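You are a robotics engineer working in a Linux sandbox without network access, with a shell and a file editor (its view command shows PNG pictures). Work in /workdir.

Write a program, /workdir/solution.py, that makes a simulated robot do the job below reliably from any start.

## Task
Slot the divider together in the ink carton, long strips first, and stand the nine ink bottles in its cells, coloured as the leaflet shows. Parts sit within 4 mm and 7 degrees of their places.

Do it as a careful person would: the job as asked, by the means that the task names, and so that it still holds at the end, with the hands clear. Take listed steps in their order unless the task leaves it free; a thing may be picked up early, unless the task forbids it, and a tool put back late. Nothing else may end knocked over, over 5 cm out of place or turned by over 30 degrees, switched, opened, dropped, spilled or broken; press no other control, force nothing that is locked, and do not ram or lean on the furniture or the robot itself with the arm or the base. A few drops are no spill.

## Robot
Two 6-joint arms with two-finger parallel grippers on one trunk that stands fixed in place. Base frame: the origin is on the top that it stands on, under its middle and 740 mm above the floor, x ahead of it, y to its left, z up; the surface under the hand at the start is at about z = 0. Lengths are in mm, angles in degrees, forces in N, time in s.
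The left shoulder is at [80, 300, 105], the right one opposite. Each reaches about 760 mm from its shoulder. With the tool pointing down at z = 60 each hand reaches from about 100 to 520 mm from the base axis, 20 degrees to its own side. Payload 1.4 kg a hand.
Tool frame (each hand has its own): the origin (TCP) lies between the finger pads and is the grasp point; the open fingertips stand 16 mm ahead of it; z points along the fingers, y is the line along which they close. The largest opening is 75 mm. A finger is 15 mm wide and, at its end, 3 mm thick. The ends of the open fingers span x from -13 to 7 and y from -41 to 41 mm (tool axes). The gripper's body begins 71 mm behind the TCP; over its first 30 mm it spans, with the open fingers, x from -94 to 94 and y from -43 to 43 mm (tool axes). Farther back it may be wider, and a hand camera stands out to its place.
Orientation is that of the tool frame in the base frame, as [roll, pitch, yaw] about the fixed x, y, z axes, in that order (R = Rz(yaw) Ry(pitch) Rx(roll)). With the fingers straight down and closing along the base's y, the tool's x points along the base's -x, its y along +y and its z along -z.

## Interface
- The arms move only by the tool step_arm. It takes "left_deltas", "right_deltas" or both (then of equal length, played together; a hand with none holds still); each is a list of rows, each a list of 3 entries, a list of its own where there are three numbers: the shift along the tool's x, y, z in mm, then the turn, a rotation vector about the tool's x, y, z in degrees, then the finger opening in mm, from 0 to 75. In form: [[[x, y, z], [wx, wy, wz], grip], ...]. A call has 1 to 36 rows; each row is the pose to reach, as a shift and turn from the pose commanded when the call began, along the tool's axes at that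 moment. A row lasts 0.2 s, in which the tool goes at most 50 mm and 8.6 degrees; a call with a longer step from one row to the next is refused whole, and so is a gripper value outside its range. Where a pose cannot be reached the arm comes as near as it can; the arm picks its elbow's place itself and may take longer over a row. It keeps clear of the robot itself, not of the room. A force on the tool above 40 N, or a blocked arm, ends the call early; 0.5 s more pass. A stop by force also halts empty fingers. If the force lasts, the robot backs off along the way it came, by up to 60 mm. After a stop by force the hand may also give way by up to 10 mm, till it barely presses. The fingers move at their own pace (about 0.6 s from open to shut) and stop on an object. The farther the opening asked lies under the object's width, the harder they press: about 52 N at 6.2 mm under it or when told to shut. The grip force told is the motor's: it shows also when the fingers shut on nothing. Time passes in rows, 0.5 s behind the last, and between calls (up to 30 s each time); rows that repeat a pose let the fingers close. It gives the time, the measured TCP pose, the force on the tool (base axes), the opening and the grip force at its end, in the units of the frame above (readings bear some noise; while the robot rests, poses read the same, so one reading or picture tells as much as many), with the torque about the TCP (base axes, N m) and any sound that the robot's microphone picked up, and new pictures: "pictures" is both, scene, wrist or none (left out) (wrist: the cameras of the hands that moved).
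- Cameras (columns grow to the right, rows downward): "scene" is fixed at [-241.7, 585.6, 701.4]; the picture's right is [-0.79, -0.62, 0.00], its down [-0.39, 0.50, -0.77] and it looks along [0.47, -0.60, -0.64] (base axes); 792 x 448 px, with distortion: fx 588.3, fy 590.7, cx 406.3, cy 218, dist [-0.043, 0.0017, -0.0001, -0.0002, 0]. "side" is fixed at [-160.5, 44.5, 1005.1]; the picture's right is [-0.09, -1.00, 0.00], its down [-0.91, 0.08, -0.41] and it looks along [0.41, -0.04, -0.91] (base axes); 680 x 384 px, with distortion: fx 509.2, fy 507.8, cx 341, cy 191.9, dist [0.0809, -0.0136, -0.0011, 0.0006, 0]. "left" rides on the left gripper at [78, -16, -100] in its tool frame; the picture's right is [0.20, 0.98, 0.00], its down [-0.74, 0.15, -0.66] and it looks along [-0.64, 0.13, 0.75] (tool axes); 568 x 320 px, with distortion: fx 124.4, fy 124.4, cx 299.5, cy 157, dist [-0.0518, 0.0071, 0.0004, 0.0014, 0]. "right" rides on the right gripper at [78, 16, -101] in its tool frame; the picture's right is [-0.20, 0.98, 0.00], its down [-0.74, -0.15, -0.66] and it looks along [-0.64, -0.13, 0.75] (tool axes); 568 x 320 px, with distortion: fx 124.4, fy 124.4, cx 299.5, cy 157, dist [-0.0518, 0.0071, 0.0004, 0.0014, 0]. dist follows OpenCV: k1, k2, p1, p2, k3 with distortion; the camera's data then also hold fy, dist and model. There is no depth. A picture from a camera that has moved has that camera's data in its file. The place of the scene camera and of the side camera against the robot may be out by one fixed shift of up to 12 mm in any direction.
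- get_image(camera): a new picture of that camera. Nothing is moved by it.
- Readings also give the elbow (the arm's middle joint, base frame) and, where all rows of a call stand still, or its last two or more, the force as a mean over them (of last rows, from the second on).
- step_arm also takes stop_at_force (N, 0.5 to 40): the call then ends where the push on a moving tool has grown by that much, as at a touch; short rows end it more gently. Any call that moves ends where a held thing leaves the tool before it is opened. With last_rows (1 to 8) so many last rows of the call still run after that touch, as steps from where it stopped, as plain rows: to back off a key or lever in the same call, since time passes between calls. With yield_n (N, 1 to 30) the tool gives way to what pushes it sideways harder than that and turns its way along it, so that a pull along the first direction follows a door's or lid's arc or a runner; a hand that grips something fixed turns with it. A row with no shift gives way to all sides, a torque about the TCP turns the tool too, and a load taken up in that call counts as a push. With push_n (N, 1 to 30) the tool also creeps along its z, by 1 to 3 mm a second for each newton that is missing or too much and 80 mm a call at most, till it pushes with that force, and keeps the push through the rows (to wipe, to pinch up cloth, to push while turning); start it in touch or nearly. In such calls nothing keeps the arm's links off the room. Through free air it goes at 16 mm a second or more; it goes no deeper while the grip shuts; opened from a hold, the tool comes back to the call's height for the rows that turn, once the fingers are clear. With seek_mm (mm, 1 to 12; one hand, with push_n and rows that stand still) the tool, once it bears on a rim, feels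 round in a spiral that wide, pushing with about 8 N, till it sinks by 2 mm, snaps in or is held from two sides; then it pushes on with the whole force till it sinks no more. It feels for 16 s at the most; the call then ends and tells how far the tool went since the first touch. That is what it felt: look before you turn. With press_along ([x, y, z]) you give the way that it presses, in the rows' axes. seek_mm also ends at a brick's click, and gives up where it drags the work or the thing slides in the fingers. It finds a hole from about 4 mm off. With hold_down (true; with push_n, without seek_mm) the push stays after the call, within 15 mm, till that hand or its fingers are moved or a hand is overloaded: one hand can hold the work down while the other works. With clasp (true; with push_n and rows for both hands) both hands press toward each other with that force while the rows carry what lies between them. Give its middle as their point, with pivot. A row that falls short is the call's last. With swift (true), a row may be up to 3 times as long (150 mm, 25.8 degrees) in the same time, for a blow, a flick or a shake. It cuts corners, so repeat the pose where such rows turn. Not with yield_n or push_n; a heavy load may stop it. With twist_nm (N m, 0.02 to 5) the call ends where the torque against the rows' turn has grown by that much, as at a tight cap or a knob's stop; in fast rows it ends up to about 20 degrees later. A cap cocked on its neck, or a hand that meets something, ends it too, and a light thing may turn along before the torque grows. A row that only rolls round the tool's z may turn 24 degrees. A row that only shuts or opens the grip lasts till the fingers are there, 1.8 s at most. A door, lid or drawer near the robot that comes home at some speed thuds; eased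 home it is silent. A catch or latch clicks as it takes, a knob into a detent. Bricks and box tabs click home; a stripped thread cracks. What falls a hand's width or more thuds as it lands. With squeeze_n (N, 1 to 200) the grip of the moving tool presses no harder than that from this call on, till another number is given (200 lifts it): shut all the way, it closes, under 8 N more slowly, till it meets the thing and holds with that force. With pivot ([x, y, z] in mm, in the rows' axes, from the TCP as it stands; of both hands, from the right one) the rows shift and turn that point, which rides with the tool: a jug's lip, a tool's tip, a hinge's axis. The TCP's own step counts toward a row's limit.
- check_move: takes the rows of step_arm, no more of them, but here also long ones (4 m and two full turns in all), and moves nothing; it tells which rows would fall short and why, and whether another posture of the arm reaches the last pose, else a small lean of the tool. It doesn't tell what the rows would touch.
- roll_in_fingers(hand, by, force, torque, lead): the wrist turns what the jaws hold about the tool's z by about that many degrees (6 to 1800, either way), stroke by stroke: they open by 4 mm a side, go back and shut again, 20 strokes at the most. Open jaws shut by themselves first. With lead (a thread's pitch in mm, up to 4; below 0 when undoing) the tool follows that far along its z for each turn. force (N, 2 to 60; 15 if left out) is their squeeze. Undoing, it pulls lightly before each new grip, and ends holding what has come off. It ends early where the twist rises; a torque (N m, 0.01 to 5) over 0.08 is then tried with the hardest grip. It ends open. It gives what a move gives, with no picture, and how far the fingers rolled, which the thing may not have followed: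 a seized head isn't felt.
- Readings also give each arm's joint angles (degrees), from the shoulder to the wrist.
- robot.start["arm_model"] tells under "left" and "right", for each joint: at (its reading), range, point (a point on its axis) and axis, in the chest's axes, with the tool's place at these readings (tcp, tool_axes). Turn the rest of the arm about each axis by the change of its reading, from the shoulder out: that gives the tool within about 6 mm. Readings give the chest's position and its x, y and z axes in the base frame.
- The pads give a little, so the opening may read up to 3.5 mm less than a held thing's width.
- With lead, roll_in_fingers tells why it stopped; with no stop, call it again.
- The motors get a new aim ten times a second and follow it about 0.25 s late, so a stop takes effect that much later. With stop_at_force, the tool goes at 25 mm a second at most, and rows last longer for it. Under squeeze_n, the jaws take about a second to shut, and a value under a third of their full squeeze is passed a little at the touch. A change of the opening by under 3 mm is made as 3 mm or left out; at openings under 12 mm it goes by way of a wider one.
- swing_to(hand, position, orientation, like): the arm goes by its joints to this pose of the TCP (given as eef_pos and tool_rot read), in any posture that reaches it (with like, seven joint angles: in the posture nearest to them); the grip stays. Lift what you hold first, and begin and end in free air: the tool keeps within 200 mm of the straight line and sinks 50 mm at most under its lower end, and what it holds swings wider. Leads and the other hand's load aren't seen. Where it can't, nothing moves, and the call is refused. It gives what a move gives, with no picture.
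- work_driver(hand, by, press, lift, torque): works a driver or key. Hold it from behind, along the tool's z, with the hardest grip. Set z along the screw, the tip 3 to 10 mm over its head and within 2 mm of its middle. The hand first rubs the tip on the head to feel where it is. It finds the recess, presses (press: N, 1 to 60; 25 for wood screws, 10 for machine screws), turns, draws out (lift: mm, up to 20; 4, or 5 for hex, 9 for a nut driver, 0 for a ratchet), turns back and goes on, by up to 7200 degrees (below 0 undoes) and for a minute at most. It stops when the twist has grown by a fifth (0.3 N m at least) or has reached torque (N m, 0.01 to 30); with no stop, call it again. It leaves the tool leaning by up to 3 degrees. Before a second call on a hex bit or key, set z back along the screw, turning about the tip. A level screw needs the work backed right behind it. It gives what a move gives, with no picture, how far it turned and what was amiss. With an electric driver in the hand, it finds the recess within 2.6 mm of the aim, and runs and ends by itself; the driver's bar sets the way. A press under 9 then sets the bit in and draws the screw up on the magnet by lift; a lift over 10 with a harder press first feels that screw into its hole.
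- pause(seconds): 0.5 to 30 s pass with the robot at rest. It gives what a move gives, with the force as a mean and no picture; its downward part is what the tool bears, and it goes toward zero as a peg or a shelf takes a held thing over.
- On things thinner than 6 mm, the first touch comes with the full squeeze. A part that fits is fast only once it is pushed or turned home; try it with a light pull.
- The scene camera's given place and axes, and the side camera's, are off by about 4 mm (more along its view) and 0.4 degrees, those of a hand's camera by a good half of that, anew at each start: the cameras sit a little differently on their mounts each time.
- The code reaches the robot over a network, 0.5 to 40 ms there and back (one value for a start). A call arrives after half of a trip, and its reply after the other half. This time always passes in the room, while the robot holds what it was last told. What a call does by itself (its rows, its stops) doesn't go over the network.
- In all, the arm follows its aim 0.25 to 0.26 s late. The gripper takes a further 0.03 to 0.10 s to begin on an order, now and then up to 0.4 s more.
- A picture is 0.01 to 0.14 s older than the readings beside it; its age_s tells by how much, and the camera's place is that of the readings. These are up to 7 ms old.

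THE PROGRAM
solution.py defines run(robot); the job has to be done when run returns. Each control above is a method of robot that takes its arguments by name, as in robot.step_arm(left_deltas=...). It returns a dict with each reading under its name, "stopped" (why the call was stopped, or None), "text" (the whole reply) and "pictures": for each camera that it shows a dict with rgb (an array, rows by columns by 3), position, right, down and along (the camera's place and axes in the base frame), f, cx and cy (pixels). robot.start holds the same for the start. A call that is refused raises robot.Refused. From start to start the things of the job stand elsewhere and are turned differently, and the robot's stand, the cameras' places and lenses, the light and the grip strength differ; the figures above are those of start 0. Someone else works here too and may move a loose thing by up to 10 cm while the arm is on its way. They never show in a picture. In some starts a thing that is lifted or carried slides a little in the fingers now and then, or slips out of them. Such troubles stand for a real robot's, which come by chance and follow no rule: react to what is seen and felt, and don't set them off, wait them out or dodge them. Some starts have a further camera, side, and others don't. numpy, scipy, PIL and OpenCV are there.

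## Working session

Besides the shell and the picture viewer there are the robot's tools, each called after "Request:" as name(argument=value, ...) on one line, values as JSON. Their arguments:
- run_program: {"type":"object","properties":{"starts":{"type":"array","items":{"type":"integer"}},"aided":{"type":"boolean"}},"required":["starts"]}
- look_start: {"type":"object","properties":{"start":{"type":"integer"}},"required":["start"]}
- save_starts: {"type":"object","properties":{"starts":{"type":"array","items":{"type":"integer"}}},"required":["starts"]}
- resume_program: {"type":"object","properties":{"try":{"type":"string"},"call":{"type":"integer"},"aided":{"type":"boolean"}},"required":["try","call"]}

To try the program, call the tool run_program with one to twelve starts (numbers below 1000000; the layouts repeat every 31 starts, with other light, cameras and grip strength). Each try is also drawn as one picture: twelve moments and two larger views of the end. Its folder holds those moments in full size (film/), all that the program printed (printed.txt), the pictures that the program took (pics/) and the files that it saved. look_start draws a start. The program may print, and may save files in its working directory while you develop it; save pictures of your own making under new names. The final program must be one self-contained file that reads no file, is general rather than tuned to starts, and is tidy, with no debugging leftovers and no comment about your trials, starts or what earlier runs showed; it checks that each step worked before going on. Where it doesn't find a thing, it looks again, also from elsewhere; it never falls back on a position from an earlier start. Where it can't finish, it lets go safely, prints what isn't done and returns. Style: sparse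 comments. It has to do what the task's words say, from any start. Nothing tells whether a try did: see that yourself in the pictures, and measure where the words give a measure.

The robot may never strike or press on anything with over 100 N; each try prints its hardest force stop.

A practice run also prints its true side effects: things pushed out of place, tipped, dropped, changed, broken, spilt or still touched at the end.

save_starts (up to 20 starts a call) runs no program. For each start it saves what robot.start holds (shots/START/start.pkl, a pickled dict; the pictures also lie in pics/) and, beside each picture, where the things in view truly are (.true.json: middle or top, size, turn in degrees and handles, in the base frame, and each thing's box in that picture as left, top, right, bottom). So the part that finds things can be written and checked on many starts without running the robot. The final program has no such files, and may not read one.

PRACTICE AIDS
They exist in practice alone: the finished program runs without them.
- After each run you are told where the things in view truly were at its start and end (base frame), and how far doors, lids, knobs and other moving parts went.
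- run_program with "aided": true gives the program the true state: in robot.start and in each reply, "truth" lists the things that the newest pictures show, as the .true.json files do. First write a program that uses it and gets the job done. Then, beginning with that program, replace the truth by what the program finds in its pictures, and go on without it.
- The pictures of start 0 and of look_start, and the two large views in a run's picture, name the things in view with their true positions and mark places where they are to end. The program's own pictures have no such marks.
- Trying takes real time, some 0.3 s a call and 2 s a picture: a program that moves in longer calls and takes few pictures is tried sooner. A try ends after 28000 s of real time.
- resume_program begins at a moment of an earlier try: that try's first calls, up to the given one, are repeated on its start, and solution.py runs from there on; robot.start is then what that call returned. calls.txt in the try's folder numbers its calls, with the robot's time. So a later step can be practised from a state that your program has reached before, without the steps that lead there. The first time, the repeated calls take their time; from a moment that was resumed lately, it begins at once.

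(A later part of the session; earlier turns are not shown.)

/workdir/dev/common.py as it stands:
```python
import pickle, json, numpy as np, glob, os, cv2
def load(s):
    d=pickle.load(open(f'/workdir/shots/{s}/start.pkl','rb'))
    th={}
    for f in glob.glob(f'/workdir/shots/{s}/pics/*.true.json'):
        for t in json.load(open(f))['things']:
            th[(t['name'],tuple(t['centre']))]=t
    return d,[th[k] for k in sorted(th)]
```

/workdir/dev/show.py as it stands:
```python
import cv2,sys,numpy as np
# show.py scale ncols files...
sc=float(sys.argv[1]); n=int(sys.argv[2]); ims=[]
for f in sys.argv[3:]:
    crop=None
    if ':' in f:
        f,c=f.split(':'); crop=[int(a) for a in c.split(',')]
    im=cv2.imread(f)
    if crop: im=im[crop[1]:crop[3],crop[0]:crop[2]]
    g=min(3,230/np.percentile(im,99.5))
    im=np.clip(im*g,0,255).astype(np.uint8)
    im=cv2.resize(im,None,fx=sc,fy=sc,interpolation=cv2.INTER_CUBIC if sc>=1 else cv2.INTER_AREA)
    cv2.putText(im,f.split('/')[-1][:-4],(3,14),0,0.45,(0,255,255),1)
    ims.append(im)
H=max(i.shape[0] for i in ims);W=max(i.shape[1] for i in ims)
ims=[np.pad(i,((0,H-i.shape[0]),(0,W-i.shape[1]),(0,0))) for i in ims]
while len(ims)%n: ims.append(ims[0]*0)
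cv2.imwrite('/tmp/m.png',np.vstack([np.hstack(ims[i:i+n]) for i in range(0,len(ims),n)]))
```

View /tmp/m.png

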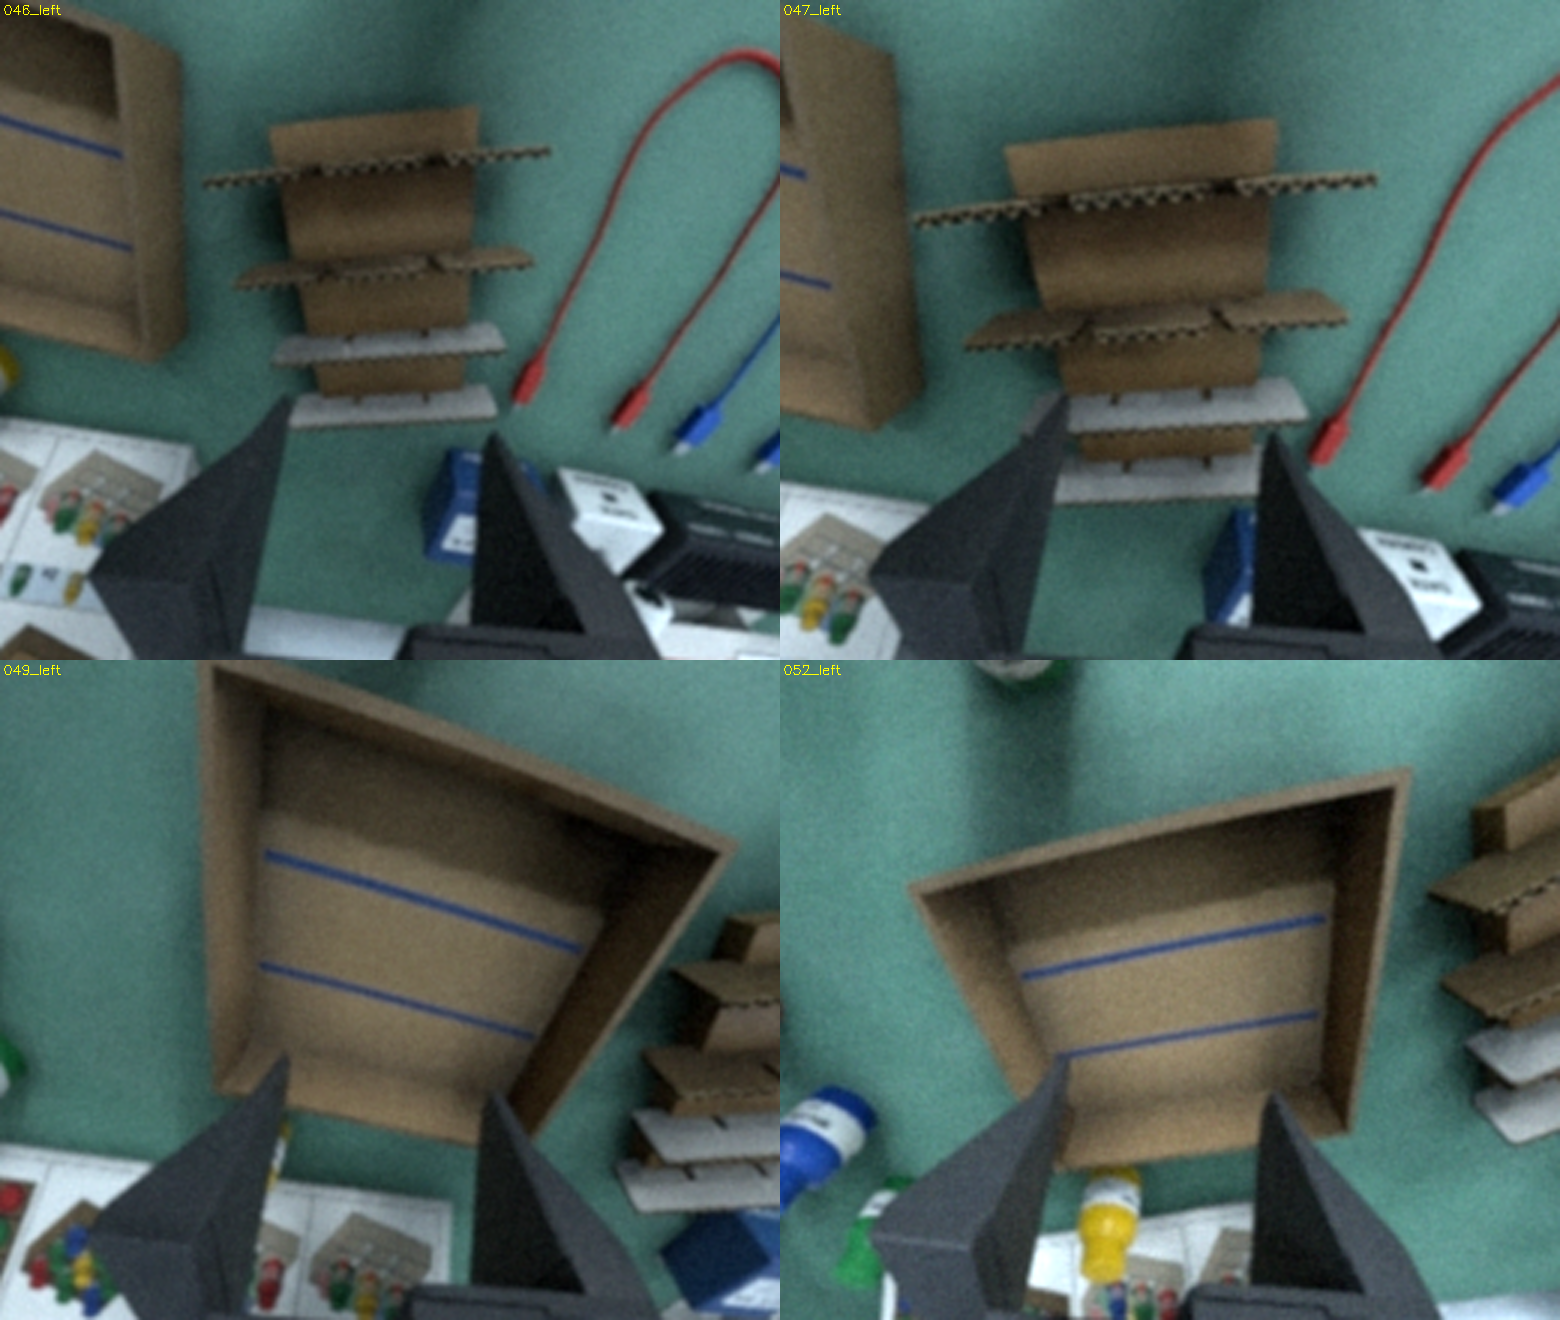

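Request:
save_starts(starts=[31,62,93,100,101,102,103,104,105,106,107,1000,1001,1002,1003,50000,50001,50002,900000,900001])

```text
shots/31: start.pkl, pics/000_scene.true.json, pics/000_right.true.json, pics/000_left.true.json, pics/000_side.true.json
shots/62: start.pkl, pics/000_scene.true.json, pics/000_right.true.json, pics/000_left.true.json, pics/000_side.true.json
shots/93: start.pkl, pics/000_scene.true.json, pics/000_right.true.json, pics/000_left.true.json, pics/000_side.true.json
shots/100: start.pkl, pics/000_scene.true.json, pics/000_right.true.json, pics/000_left.true.json, pics/000_side.true.json
shots/101: start.pkl, pics/000_scene.true.json, pics/000_right.true.json, pics/000_left.true.json, pics/000_side.true.json
shots/102: start.pkl, pics/000_scene.true.json, pics/000_right.true.json, pics/000_left.true.json, pics/000_side.true.json
shots/103: start.pkl, pics/000_scene.true.json, pics/000_right.true.json, pics/000_left.true.json, pics/000_side.true.json
shots/104: start.pkl, pics/000_scene.true.json, pics/000_right.true.json, pics/000_left.true.json, pics/000_side.true.json
shots/105: start.pkl, pics/000_scene.true.json, pics/000_right.true.json, pics/000_left.true.json, pics/000_side.true.json
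shots/106: start.pkl, pics/000_scene.true.json, pics/000_right.true.json, pics/000_left.true.json, pics/000_side.true.json
shots/107: start.pkl, pics/000_scene.true.json, pics/000_right.true.json, pics/000_left.true.json, pics/000_side.true.json
shots/1000: start.pkl, pics/000_scene.true.json, pics/000_right.true.json, pics/000_left.true.json, pics/000_side.true.json
shots/1001: start.pkl, pics/000_scene.true.json, pics/000_right.true.json, pics/000_left.true.json, pics/000_side.true.json
shots/1002: start.pkl, pics/000_scene.true.json, pics/000_right.true.json, pics/000_left.true.json, pics/000_side.true.json
shots/1003: start.pkl, pics/000_scene.true.json, pics/000_right.true.json, pics/000_left.true.json, pics/000_side.true.json
shots/50000: start.pkl, pics/000_scene.true.json, pics/000_right.true.json, pics/000_left.true.json, pics/000_side.true.json
shots/50001: start.pkl, pics/000_scene.true.json, pics/000_right.true.json, pics/000_left.true.json, pics/000_side.true.json
shots/50002: start.pkl, pics/000_scene.true.json, pics/000_right.true.json, pics/000_left.true.json, pics/000_side.true.json
shots/900000: start.pkl, pics/000_scene.true.json, pics/000_right.true.json, pics/000_left.true.json, pics/000_side.true.json
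shots/900001: start.pkl, pics/000_scene.true.json, pics/000_right.true.json, pics/000_left.true.json, pics/000_side.true.json
```

```bash
cd /workdir/dev; cat > z.py <<'E'
from common import *
for s in sorted(int(a) for a in os.listdir('../shots')):
    if 6<s<31: continue
    d,th=load(s)
    c=[t for t in th if t['name']=='ink carton'][0]
    P=d['pictures']
    print(s,s%31,'C',c['centre'][:2],c['yaw'],[ (k[:2],P[k]['rgb'].shape[1],P[k]['f'],P[k]['cx'],int(P[k]['rgb'].mean())) for k in P],P['scene']['position'].round(), P['left']['dist'][0])
E
python3 z.py| sed 's/\.0\b//g'
```

```text
0 0 C [249, 81] -94 [('sc', 792, 588.3, 406.3, 59), ('ri', 568, 124.4, 299.5, 58), ('le', 568, 124.4, 299.5, 62), ('si', 680, 509.2, 341, 57)] [-242.  586.  701.] -0.0518
1 1 C [290, -3] 27 [('sc', 792, 588.3, 406.3, 62), ('ri', 568, 124.4, 299.5, 57), ('le', 568, 124.4, 299.5, 52), ('si', 680, 405.5, 341, 57)] [ 279.  759. 1100.] -0.0518
2 2 C [372, -244] -83 [('sc', 792, 588.3, 406.3, 64), ('ri', 568, 124.4, 299.5, 68), ('le', 568, 124.4, 299.5, 57), ('si', 680, 316.8, 341, 85)] [-314.  786. 1479.] -0.0518
3 3 C [399, -240] 79 [('sc', 792, 565.4, 406.3, 64), ('ri', 568, 124.4, 299.5, 61), ('le', 568, 124.4, 299.5, 62), ('si', 680, 509.2, 341, 59)] [-80. 499. 754.] -0.0518
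4 4 C [357, -236] -86 [('sc', 792, 588.3, 406.3, 62), ('ri', 568, 124.4, 299.5, 58), ('le', 568, 124.4, 299.5, 52), ('si', 680, 509.2, 341, 56)] [  3. 478. 869.] -0.0518
5 5 C [423, -256] -80 [('sc', 792, 540.1, 406.3, 57), ('ri', 568, 124.4, 299.5, 62), ('le', 568, 124.4, 299.5, 68), ('si', 680, 465.8, 341, 54)] [ 28. 514. 881.] -0.0518
6 6 C [320, 184] -92 [('sc', 792, 516.8, 406.3, 60), ('ri', 568, 124.4, 299.5, 45), ('le', 568, 124.4, 299.5, 52), ('si', 680, 430.7, 341, 58)] [ 528. -347.  876.] -0.0518
31 0 C [249, 81] -94 [('sc', 792, 588.3, 406.3, 58), ('ri', 568, 124.4, 299.5, 64), ('le', 568, 124.4, 299.5, 54), ('si', 680, 509.2, 341, 61)] [-265.  694. 1105.] -0.0518
62 0 C [249, 81] -94 [('sc', 792, 588.3, 406.3, 63), ('ri', 568, 124.4, 299.5, 62), ('le', 568, 124.4, 299.5, 60), ('si', 680, 353.1, 341, 58)] [-402.  635. 1076.] -0.0518
93 0 C [249, 81] -94 [('sc', 792, 588.3, 406.3, 64), ('ri', 568, 124.4, 299.5, 54), ('le', 568, 124.4, 299.5, 53), ('si', 680, 509.2, 341, 55)] [-218.  640.  651.] -0.0518
100 7 C [229, -291] 22 [('sc', 792, 583.6, 406.3, 57), ('ri', 568, 124.4, 299.5, 70), ('le', 568, 124.4, 299.5, 60), ('si', 680, 509.2, 341, 63)] [-195. -675.  907.] -0.0518
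101 8 C [367, -256] -91 [('sc', 792, 522.1, 406.3, 51), ('ri', 568, 124.4, 299.5, 53), ('le', 568, 124.4, 299.5, 60), ('si', 680, 412.9, 341, 59)] [  6. 492. 790.] -0.0518
102 9 C [258, 50] -90 [('sc', 792, 588.3, 406.3, 75), ('ri', 568, 124.4, 299.5, 61), ('le', 568, 124.4, 299.5, 65), ('si', 680, 427.1, 341, 73)] [-414.  953. 1426.] -0.0518
103 10 C [316, -272] -89 [('sc', 792, 588.3, 406.3, 61), ('ri', 568, 124.4, 299.5, 60), ('le', 568, 124.4, 299.5, 74), ('si', 680, 509.2, 341, 57)] [-238.  364.  835.] -0.0518
104 11 C [246, 55] -94 [('sc', 792, 492.8, 406.3, 62), ('ri', 568, 124.4, 299.5, 55), ('le', 568, 124.4, 299.5, 53), ('si', 680, 415.6, 341, 67)] [ 19. 569. 806.] -0.0518
105 12 C [364, -232] -93 [('sc', 792, 503.8, 406.3, 60), ('ri', 568, 124.4, 299.5, 60), ('le', 568, 124.4, 299.5, 61), ('si', 680, 509.2, 341, 58)] [-27. 514. 780.] -0.0518
106 13 C [408, -355] 83 [('sc', 792, 588.3, 406.3, 68), ('ri', 568, 124.4, 299.5, 56), ('le', 568, 124.4, 299.5, 58), ('si', 680, 509.2, 341, 59)] [576. 364. 991.] -0.0518
107 14 C [244, -81] -79 [('sc', 792, 588.3, 406.3, 60), ('ri', 568, 124.4, 299.5, 72), ('le', 568, 124.4, 299.5, 59), ('si', 680, 450.6, 341, 59)] [-500.  667.  830.] -0.0518
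1000 8 C [367, -256] -91 [('sc', 792, 588.3, 406.3, 63), ('ri', 568, 124.4, 299.5, 63), ('le', 568, 124.4, 299.5, 55), ('si', 680, 456.7, 341, 63)] [-475.  860. 1284.] -0.0518
1001 9 C [258, 50] -90 [('sc', 792, 588.3, 406.3, 56), ('ri', 568, 124.4, 299.5, 64), ('le', 568, 124.4, 299.5, 58), ('si', 680, 428.4, 341, 63)] [-748. 1119. 1018.] -0.0518
1002 10 C [316, -272] -89 [('sc', 792, 588.3, 406.3, 64), ('ri', 568, 124.4, 299.5, 56), ('le', 568, 124.4, 299.5, 71), ('si', 680, 509.2, 341, 66)] [-70. 412. 889.] -0.0518
1003 11 C [246, 55] -94 [('sc', 792, 588.3, 406.3, 65), ('ri', 568, 124.4, 299.5, 61), ('le', 568, 124.4, 299.5, 66), ('si', 680, 412, 341, 67)] [-1095.  1950.  1564.] -0.0518
50000 28 C [414, -388] 177 [('sc', 792, 588.3, 406.3, 56), ('ri', 568, 124.4, 299.5, 62), ('le', 568, 124.4, 299.5, 67), ('si', 680, 509.2, 341, 62)] [-70. 394. 850.] -0.0518
50001 29 C [250, 51] -90 [('sc', 792, 588.3, 406.3, 56), ('ri', 568, 124.4, 299.5, 58), ('le', 568, 124.4, 299.5, 56), ('si', 680, 458.3, 341, 65)] [-737.  881. 1132.] -0.0518
50002 30 C [250, -7] -3 [('sc', 792, 588.3, 406.3, 60), ('ri', 568, 124.4, 299.5, 58), ('le', 568, 124.4, 299.5, 59), ('si', 680, 509.2, 341, 59)] [-826.  927. 1115.] -0.0518
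900000 8 C [367, -256] -91 [('sc', 792, 588.3, 406.3, 63), ('ri', 568, 124.4, 299.5, 51), ('le', 568, 124.4, 299.5, 68), ('si', 680, 509.2, 341, 67)] [-217.  376.  755.] -0.0518
900001 9 C [258, 50] -90 [('sc', 792, 588.3, 406.3, 63), ('ri', 568, 124.4, 299.5, 65), ('le', 568, 124.4, 299.5, 54), ('si', 680, 509.2, 341, 59)] [-430.  977. 1400.] -0.0518
```

```bash
cd /workdir/dev; cat > kin.py <<'E'
import numpy as np
from scipy.spatial.transform import Rotation as Rot
def rotv(v):
    return Rot.from_rotvec(v).as_matrix()
def pose_of(r,h):
    T=np.eye(4); T[:3,:3]=Rot.from_euler('xyz',r[h+'_tool_rot'],degrees=True).as_matrix(); T[:3,3]=r[h+'_eef_pos']; return T
class Kin:
    def __init__(s,start,h):
        m=start['arm_model'][h]; k=[i for i in range(7) if np.linalg.norm(m['axis'][i])>0.5]
        s.k=k
        s.at=np.radians(np.array(m['at'])[k]); s.lim=np.radians(np.array(m['range'])[k])
        c=np.array([0,0,105.0])
        s.p=np.array(m['point'])[k]+c; s.a=np.array(m['axis'])[k]; s.a/=np.linalg.norm(s.a,axis=1)[:,None]
        s.T0=np.eye(4); s.T0[:3,:3]=Rot.from_matrix(np.array(m['tool_axes']).T).as_matrix(); s.T0[:3,3]=np.array(m['tcp'])+c
    def fk(s,q,jac=False):
        R=np.eye(3); t=np.zeros(3); A=[];P=[]
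        for i in range(6):
            A.append(R@s.a[i]); P.append(R@s.p[i]+t)
            Ri=rotv(s.a[i]*(q[i]-s.at[i]))
            t=t+R@(s.p[i]-Ri@s.p[i]); R=R@Ri
        T=np.eye(4); T[:3,:3]=R@s.T0[:3,:3]; T[:3,3]=R@s.T0[:3,3]+t
        if not jac: return T
        A=np.array(A);P=np.array(P)
        return T,np.vstack([np.cross(A,T[:3,3]-P).T,A.T]),A,P
    def ik(s,T,q):
        q=np.array(q,float)
        for _ in range(30):
            F,J,_,_=s.fk(q,True)
            e=np.r_[T[:3,3]-F[:3,3],Rot.from_matrix(T[:3,:3]@F[:3,:3].T).as_rotvec()]
            d=np.linalg.solve(J,e); d*=min(1,0.4/max(abs(d).max(),1e-9)); q+=d
            if abs(d).max()<1e-6: break
        return q
    def q(s,r,h): return np.radians(np.array(r[h+'_joint angles'])[s.k])
E
cat > z.py <<'E'
from kin import *
import pickle
log=pickle.load(open('../runs/004_start0/log.pkl','rb'))
K=Kin(log[0],'left')
for r in log[::6]+log[-5:]:
    if 'left_eef_pos' not in r: continue
    q=K.q(r,'left'); F=K.fk(q); T=pose_of(r,'left')
    print((F[:3,3]-T[:3,3]).round(1),np.degrees(Rot.from_matrix(T[:3,:3]@F[:3,:3].T).as_rotvec()).round(2),np.degrees(K.ik(T,q)-q).round(2))
print(log[-1]['truth'][0], log[-1].keys(), log[-1]['taken'])
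E
python3 z.py
```

```text
[0.3 0.  0.1] [-0.01  0.08 -0.  ] [ 0.    0.02  0.02  0.05 -0.01  0.  ]
[-0.1  0.4  0.3] [ 0.    0.08 -0.1 ] [ 0.08  0.09 -0.06  0.05  0.   -0.02]
[ 0.2 -0.1  0.2] [ 0.    0.08 -0.  ] [-0.01  0.03  0.03  0.02  0.   -0.01]
[-0.   0.1  0. ] [ 0.   -0.02 -0.  ] [ 0.02 -0.01  0.01 -0.03  0.    0.02]
[ 0.2  0.4 -0.1] [ 0.    0.09 -0.  ] [ 0.06  0.04 -0.07  0.12  0.    0.06]
[-0.  -0.1  0.2] [ 0.   -0.02 -0.  ] [-0.01 -0.03  0.08 -0.07  0.   -0.01]
[-0.3  0.1  0.2] [-0.1  -0.02 -0.  ] [-0.02  0.04 -0.01 -0.05 -0.1  -0.02]
[ 0.1 -0.1  0.1] [ 0.08 -0.02 -0.  ] [ 0.04 -0.04  0.05 -0.04  0.08  0.03]
[-0.2  0.  -0.3] [ 0.   -0.12 -0.  ] [ 0.01 -0.05 -0.02 -0.04  0.    0.01]
[-0.  -0.1 -0.2] [ 0.09 -0.12 -0.  ] [ 0.04 -0.09  0.03 -0.05  0.09  0.03]
[ 0.1 -0.1  0.1] [ 0.08 -0.02 -0.  ] [ 0.04 -0.04  0.05 -0.04  0.08  0.03]
[-0.2 -0.   0.1] [0.   0.03 0.01] [-0.03  0.05 -0.05  0.02 -0.02 -0.02]
{'name': 'ink carton', 'centre': [249.0, 81.0, 25.0], 'size': [163.0, 145.0, 50.0], 'yaw': -94.0, 'tilt': 0, 'foot_top_z': [0.0, 50.0]} dict_keys(['stopped', 'text', 'taken', 'truth', 'pictures']) 
```

```bash
cd /workdir; cat > solution.py <<'E'
import sys; sys.path.insert(0,'/workdir/dev')
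import numpy as np, pickle
from kin import *
def mk(p,rpy):
    T=np.eye(4); T[:3,:3]=Rot.from_euler('xyz',rpy,degrees=True).as_matrix(); T[:3,3]=p; return T
def run(robot):
    h='left'; K=Kin(robot.start,h); log=[('start',None,robot.start)]
    r=robot.swing_to(hand=h,position=[270,90,100],orientation=[180,0,150]); 
    S={'C':mk([270,90,100],[180,0,150]),'q':K.q(r,h)}
    log.append(('swing',S['C'],r))
    def go(T,tag,g=75,hold=0,**k):
        D=np.linalg.inv(S['C'])@T; v=Rot.from_matrix(D[:3,:3]).as_rotvec(degrees=True)
        n=int(max(np.linalg.norm(D[:3,3])/35,np.linalg.norm(v)/7))+1
        rows=[[(D[:3,3]*i/n).tolist(),(v*i/n).tolist(),g] for i in range(1,n+1)]
        rows+=[rows[-1]]*hold
        r=robot.step_arm(**{h+'_deltas':rows},**k); S['C']=T; log.append((tag,T,r))
        if r['stopped']: print(tag,r['stopped'])
        return r
    q0=K.ik(S['C'],S['q'])
    for j in range(6):
        for d in list(np.arange(1,6)*0.3)+list(np.arange(4,-6,-1)*0.3)+list(np.arange(-4,1)*0.3):
            q=q0.copy(); q[j]+=np.radians(d); go(K.fk(q),f'j{j}')
    rng=np.random.default_rng(0)
    for i in range(30):
        yaw=rng.uniform(100,210)
        T=mk([249+rng.uniform(-25,25),81+rng.uniform(-25,25),rng.uniform(105,130)],[180,0,yaw])
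        T[:3,:3]=T[:3,:3]@rotv(np.radians([rng.uniform(-8,8),rng.uniform(-12,3),0]))
        go(T,'rnd',g=[75,75,40,20,4,0][i%6],hold=2,pictures='wrist')
    q0=K.ik(mk([255,85,100],[180,0,160]),q0)
    for sg in [1,-1,1,-1]:
        go(K.fk(q0+sg*np.radians([3,-3,-3,3,3,3])),'pre')
        go(K.fk(q0),'hyst',hold=2,pictures='wrist')
    go(mk([270,290,120],[180,0,197]),'stand',pictures='wrist')
    for p,rpy in [([300,298,90],[180,0,197]),([340,310,80],[180,0,197]),([260,285,80],[180,0,197]),([220,273,80],[180,0,197]),([190,264,80],[180,0,197]),([268,288,90],[180,0,107]),([268,288,90],[180,0,150]),([268,288,90],[180,0,240])]:
        go(mk(p,rpy),'stand',pictures='wrist')
    pickle.dump(log,open('log.pkl','wb'))
E
```

```text
(no output)
```

Request:
run_program(starts=[0])

```text
start 0: the program ran to its end; ended at 179 s after 168 calls; force stops 0; side effects: none; picture: runs/006_start0/film.png
truly, at the start (base frame, mm): ink carton middle [249.0, 81.0, 25.0], turned -94.0 degrees; long divider strip middle [205.0, 268.0, 33.0], turned -73.0 degrees; short divider strip middle [289.0, 294.0, 33.0], turned -73.0 degrees; long divider strip middle [247.0, 281.0, 33.0], turned -73.0 degrees; short divider strip middle [331.0, 307.0, 33.0], turned -73.0 degrees; red ink bottle middle [155.0, -352.0, 40.0], turned 166.0 degrees; green ink bottle middle [111.0, 61.0, 40.0], turned -39.0 degrees; blue ink bottle middle [270.0, -154.0, 40.0], turned 172.0 degrees; green ink bottle middle [354.0, -168.0, 40.0], turned -59.0 degrees; yellow ink bottle middle [379.0, 2.0, 40.0], turned 78.0 degrees; green ink bottle middle [72.0, -153.0, 40.0], turned -4.0 degrees; blue ink bottle middle [328.0, -330.0, 40.0], turned 88.0 degrees; green ink bottle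 middle [303.0, -246.0, 40.0], turned -103.0 degrees; red ink bottle middle [187.0, -150.0, 40.0], turned -90.0 degrees; strip stand middle [268.0, 288.0, 11.0], turned -73.0 degrees; red plug middle [303.0, 402.0, 7.0], turned -90.0 degrees
truly, at the end (base frame, mm): ink carton middle [249.0, 81.0, 25.0], turned -94.0 degrees; long divider strip middle [205.0, 268.0, 33.0], turned -73.0 degrees; short divider strip middle [289.0, 294.0, 33.0], turned -73.0 degrees; long divider strip middle [247.0, 281.0, 33.0], turned -73.0 degrees; short divider strip middle [331.0, 307.0, 33.0], turned -73.0 degrees; red ink bottle middle [155.0, -352.0, 40.0], turned 166.0 degrees; green ink bottle middle [111.0, 61.0, 40.0], turned -39.0 degrees; blue ink bottle middle [270.0, -154.0, 40.0], turned 172.0 degrees; green ink bottle middle [354.0, -168.0, 40.0], turned -59.0 degrees; yellow ink bottle middle [379.0, 2.0, 40.0], turned 78.0 degrees; green ink bottle middle [72.0, -153.0, 40.0], turned -4.0 degrees; blue ink bottle middle [328.0, -330.0, 40.0], turned 88.0 degrees; green ink bottle middle [303.0, -246.0, 40.0], turned -103.0 degrees; red ink bottle middle [187.0, -150.0, 40.0], turned -90.0 degrees; strip stand middle [268.0, 288.0, 11.0], turned -73.0 degrees; red plug middle [303.0, 402.0, 7.0], turned -90.0 degrees
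```

```bash
cd /workdir/dev; R=$(ls -d ../runs/*_start0 | tail -1); cat $R/printed.txt; cat > z.py <<E
from kin import *
import pickle
np.set_printoptions(suppress=True,linewidth=200,precision=2)
log=pickle.load(open('$R/log.pkl','rb'))
K=Kin(log[0][2],'left')
out={}
for tag,C,r in log[1:]:
    q=K.ik(pose_of(r,'left'),K.q(r,'left')); qc=K.ik(C,q)
    if tag[0]=='j': out.setdefault(tag,[]).append(np.degrees(qc-q))
    else: print(tag,np.degrees(q).round(0),np.degrees(qc-q), r['left_wrist_force'], r['left_grip_width'])
for k,v in out.items(): v=np.array(v); print(k,v[:,int(k[1])]); print('   others',v[-1])
E
python3 z.py
```

```text
swing [43. 16. 92. 73. 89. 12.] [-0.25 -1.33  0.79 -1.04  0.74  1.15] [4.5, -5.3, 2.0] 75.0
rnd [46. 13. 96. 71. 86. 36.] [ 0.09 -0.81  0.6  -0.72 -0.85  0.54] [5.9, -5.0, 1.7] 75.0
rnd [ 44.   1. 101.  65.  91.  31.] [-0.44 -0.2   0.79 -1.09  0.65 -0.94] [2.7, -3.7, 2.6] 75.0
rnd [ 44.  -2. 110.  65.  91.  57.] [-0.32 -1.27  1.12  0.19 -0.76  0.66] [3.2, -4.6, 2.1] 40.0
rnd [50. 14. 92. 71. 88.  4.] [ 0.43  0.73 -0.62  0.38 -0.49 -0.55] [-4.6, 6.1, -3.7] 20.0
rnd [42.  5. 98. 73. 88. 28.] [-0.35 -1.37  0.95  0.49  0.25  0.49] [5.1, -4.0, 2.2] 4.0
rnd [49.  7. 97. 71. 94. 44.] [-0.15  0.79 -0.64 -0.57  0.64  0.56] [-4.1, 4.6, -3.4] 0.0
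rnd [42.  7. 99. 68. 91. 15.] [ 0.05 -1.07  1.14 -1.09 -0.44 -0.36] [4.1, -4.4, 2.2] 74.2
rnd [49. 11. 92. 77. 94. 34.] [ 0.33  0.91 -0.72  0.32  0.75  0.84] [-4.1, 5.4, -3.6] 74.2
rnd [ 43.   7.  99.  67.  80. -27.] [-0.34 -1.55  1.23 -0.96 -0.88 -0.54] [3.8, -5.6, 2.4] 40.3
rnd [ 54.   2. 102.  65.  96.  10.] [ 0.23 -0.77  0.31  0.71  0.64  0.58] [3.2, -2.9, 0.5] 20.3
rnd [54. 13. 91. 75. 94. 18.] [-0.39  0.5  -0.84  0.55 -0.66  0.35] [-5.0, 4.4, -3.2] 4.6
rnd [ 48.  19.  86.  77.  89. -10.] [-0.27  0.58 -0.08 -0.05 -0.67 -0.76] [-5.0, 4.3, -2.9] 0.0
rnd [43. 19. 85. 78. 88. 11.] [-0.33 -0.36 -0.17  0.47 -0.85  0.47] [1.8, -0.9, -0.4] 74.2
rnd [ 40.   6. 101.  74.  89.  64.] [-0.39 -1.06  1.07 -0.93  0.57  0.4 ] [4.6, -3.9, 2.7] 74.2
rnd [47. 13. 89. 78. 96. 14.] [ 0.3   0.76 -0.54  0.32  0.74 -0.83] [-4.0, 5.8, -2.2] 40.3
rnd [39. 10. 94. 71. 85. 61.] [-0.32 -0.87  0.59 -0.54 -0.87  0.77] [4.5, -4.6, 2.4] 20.3
rnd [ 44.   7.  96.  70.  87. -18.] [ 0.15 -1.36  1.33 -1.18  0.42 -0.95] [5.6, -3.6, 1.9] 4.6
rnd [41. 15. 88. 78. 89. 49.] [-0.39  1.02 -0.67  0.4  -0.1   0.62] [-5.7, 4.1, -3.9] 0.0
rnd [ 46.   6. 102.  64.  82. -28.] [ 0.24 -0.86  0.73 -0.82 -0.77 -0.76] [4.1, -2.6, 2.3] 75.0
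rnd [ 42.  -3. 111.  60.  93.  44.] [-0.07 -0.85  0.84  0.2   0.86  0.88] [3.2, -3.9, 2.6] 75.0
rnd [ 48.   1. 104.  66.  94.   7.] [ 0.06  0.77 -0.92  0.6   0.53 -0.73] [-3.3, 3.4, -3.0] 40.0
rnd [ 48.   6. 101.  70.  93.  64.] [-0.15  0.67 -0.27  0.37 -0.51  0.85] [-2.3, 1.6, -0.3] 20.0
rnd [ 43.   6. 101.  69.  90.  53.] [-0.2   0.6  -0.65 -0.75 -0.81 -0.69] [-4.0, 2.9, -2.0] 4.0
rnd [ 45.  -1. 106.  67.  97.  70.] [ 0.45 -1.17  1.18 -0.89  0.73  0.72] [4.4, -3.2, 2.1] 0.0
rnd [48. 20. 80. 80. 92. 14.] [ 0.2   1.04 -0.71  0.45 -0.74 -0.79] [-5.1, 6.6, -3.0] 75.0
rnd [ 57.  14.  90.  74.  92. -21.] [ 0.29 -1.34  1.04 -0.8   0.65 -0.57] [4.3, -6.6, 2.0] 75.0
rnd [ 45.   2. 106.  72.  95.  68.] [-0.18 -1.13  0.94 -0.57  0.48  0.6 ] [3.3, -5.3, 1.7] 40.0
rnd [44. 16. 89. 76. 94. 18.] [-0.33  0.73 -0.47  0.23 -0.69 -1.05] [-5.5, 4.1, -2.1] 20.0
rnd [48.  9. 93. 77. 99. 64.] [ 0.17 -1.3   1.02  0.27  0.58  0.5 ] [5.9, -4.0, 2.3] 4.0
rnd [37.  5. 99. 71. 87. 55.] [-0.07 -0.91  0.57 -0.44 -0.85 -0.95] [5.6, -3.8, 2.8] 0.0
pre [47.  9. 94. 74. 92. 29.] [ 0.12  0.71 -0.57  0.27  0.89 -1.62] [-3.9, 5.6, -4.1] 75.0
hyst [44. 12. 95. 72. 91. 25.] [-0.19  0.48  0.9  -0.78 -0.83 -0.69] [0.3, -1.0, 3.0] 75.0
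pre [41. 15. 98. 70. 88. 22.] [-0.15  0.78  0.68 -1.44 -1.33 -1.21] [-0.5, -0.2, 1.6] 75.0
hyst [44. 14. 97. 71. 89. 24.] [-0.19 -1.05 -0.57  0.35  0.57  0.12] [1.5, 0.1, -3.2] 75.0
pre [47. 11. 93. 73. 92. 26.] [ 0.33 -0.81 -0.38  0.97  1.4   0.96] [0.6, 2.0, -2.7] 75.0
hyst [45. 12. 95. 72. 91. 25.] [-0.32  0.45  0.86 -0.62 -0.88 -0.82] [0.0, -0.7, 3.1] 75.0
pre [42. 15. 99. 69. 88. 23.] [-0.44  0.66  0.44 -1.08 -1.32 -1.41] [-0.4, -0.3, 1.3] 75.0
hyst [44. 14. 97. 70. 89. 24.] [-0.11 -0.92 -1.08  0.76  0.66  0.2 ] [1.2, -0.6, -3.7] 75.0
stand [ -0.  -4. 110.  74.  90.  17.] [-0.18 -0.53  0.26  0.38 -0.35 -0.88] [4.8, 0.5, -0.3] 75.0
stand [ -2.   2. 110.  69.  90.  16.] [-0.47  1.08 -0.03 -1.16 -0.38 -1.07] [-0.6, -1.3, 1.2] 75.0
stand [ -4.  11. 102.  67.  90.  14.] [-0.31  0.72 -0.64 -0.3  -0.46 -1.01] [-6.0, -1.7, -1.5] 75.0
stand [  0.  -4. 119.  66.  90.  17.] [ 0.42 -1.13  1.12 -0.17 -0.26  0.92] [4.0, 0.6, 0.3] 75.0
stand [  4. -14. 127.  66.  90.  20.] [ 0.26 -0.91  0.85  0.63 -0.21  0.66] [2.9, 1.2, 1.0] 75.0
stand [  7. -21. 131.  69.  90.  24.] [ 0.23 -0.64  1.17  0.59 -0.17  0.94] [2.4, 0.4, 1.4] 75.0
stand [ 14. -10. 122.  68.  90. -57.] [ 0.23  0.28 -0.5  -0.29 -0.03 -2.27] [-3.9, 1.7, -2.9] 75.0
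stand [  8.  -5. 118.  68.  90. -24.] [-0.23  0.83 -0.9  -0.65 -0.1   1.77] [-5.8, -1.2, -2.4] 75.0
stand [ -6.  -8. 119.  68.  90.  52.] [-0.53 -0.72  0.87 -0.2  -0.42  1.67] [5.1, -0.3, 1.4] 75.0
j0 [-0.08  0.03  0.33  0.37  0.37  0.09  0.04 -0.2  -0.22 -0.19 -0.24 -0.28 -0.05 -0.11 -0.23  0.03  0.18  0.39  0.42  0.45]
   others [ 0.45 -1.1   0.46 -0.48  0.46  0.26]
j1 [-0.84 -0.55 -0.24  0.01  0.25  0.01 -0.33 -0.55 -0.84 -1.15 -1.35 -1.61 -1.61 -1.78 -1.27 -1.01 -0.69 -0.46 -0.18  0.13]
   others [ 0.09  0.13  0.39 -0.22  0.44  0.29]
j2 [ 0.61  0.5   0.69  0.56  0.17 -0.07 -0.39 -0.61 -0.95 -0.36 -0.6  -0.7  -0.82 -0.75 -0.67 -0.39 -0.09  0.14  0.5   0.73]
   others [ 0.05  0.04  0.73 -0.18  0.38  0.25]
j3 [ 0.13  0.43  0.67  0.44  0.75  0.46  0.18 -0.06 -0.36 -0.62 -0.51 -0.54 -0.62 -0.59 -0.6  -0.03  0.33  0.4   0.71  0.52]
   others [0.2  0.04 0.35 0.52 0.41 0.3 ]
j4 [ 0.61  0.76  0.75  0.66  0.76  0.46  0.26 -0.04 -0.22 -0.52 -0.63 -0.71 -0.91 -1.02 -0.69 -0.29 -0.09  0.21  0.39  0.71]
   others [0.11 0.04 0.27 0.16 0.71 0.31]
j5 [ 0.53  0.83  0.87  0.78  0.97  0.68  0.43  0.07 -0.12 -0.42 -0.43 -0.64 -0.55 -0.46 -0.7  -0.19  0.06  0.37  0.67  0.62]
   others [0.12 0.09 0.23 0.14 0.72 0.62]
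```

```bash
cd /workdir/dev; P=../runs/006_start0/pics; ls $P/*left.png | tr '\n' ' ' | sed 's#../runs/006_start0/pics/##g' | cut -c1-700; F=($(ls $P/*left.png)); n=${#F[@]}; python3 show.py 3 2 ${F[6]}:170,0,430,220 ${F[$((n-7))]}:170,0,430,220 ${F[$((n-4))]}:170,0,430,220 ${F[$((n-3))]}:170,0,430,220
```

```text
000_left.png 139_left.png 140_left.png 141_left.png 143_left.png 144_left.png 145_left.png 147_left.png 148_left.png 149_left.png 151_left.png 152_left.png 153_left.png 154_left.png 156_left.png 157_left.png 158_left.png 160_left.png 161_left.png 163_left.png 164_left.png 166_left.png 167_left.png 168_left.png 169_left.png 171_left.png 172_left.png 173_left.png 175_left.png 176_left.png 177_left.png 180_left.png 182_left.png 184_left.png 186_left.png 187_left.png 189_left.png 190_left.png 191_left.png 192_left.png 193_left.png 194_left.png 195_left.png 197_left.png 
```

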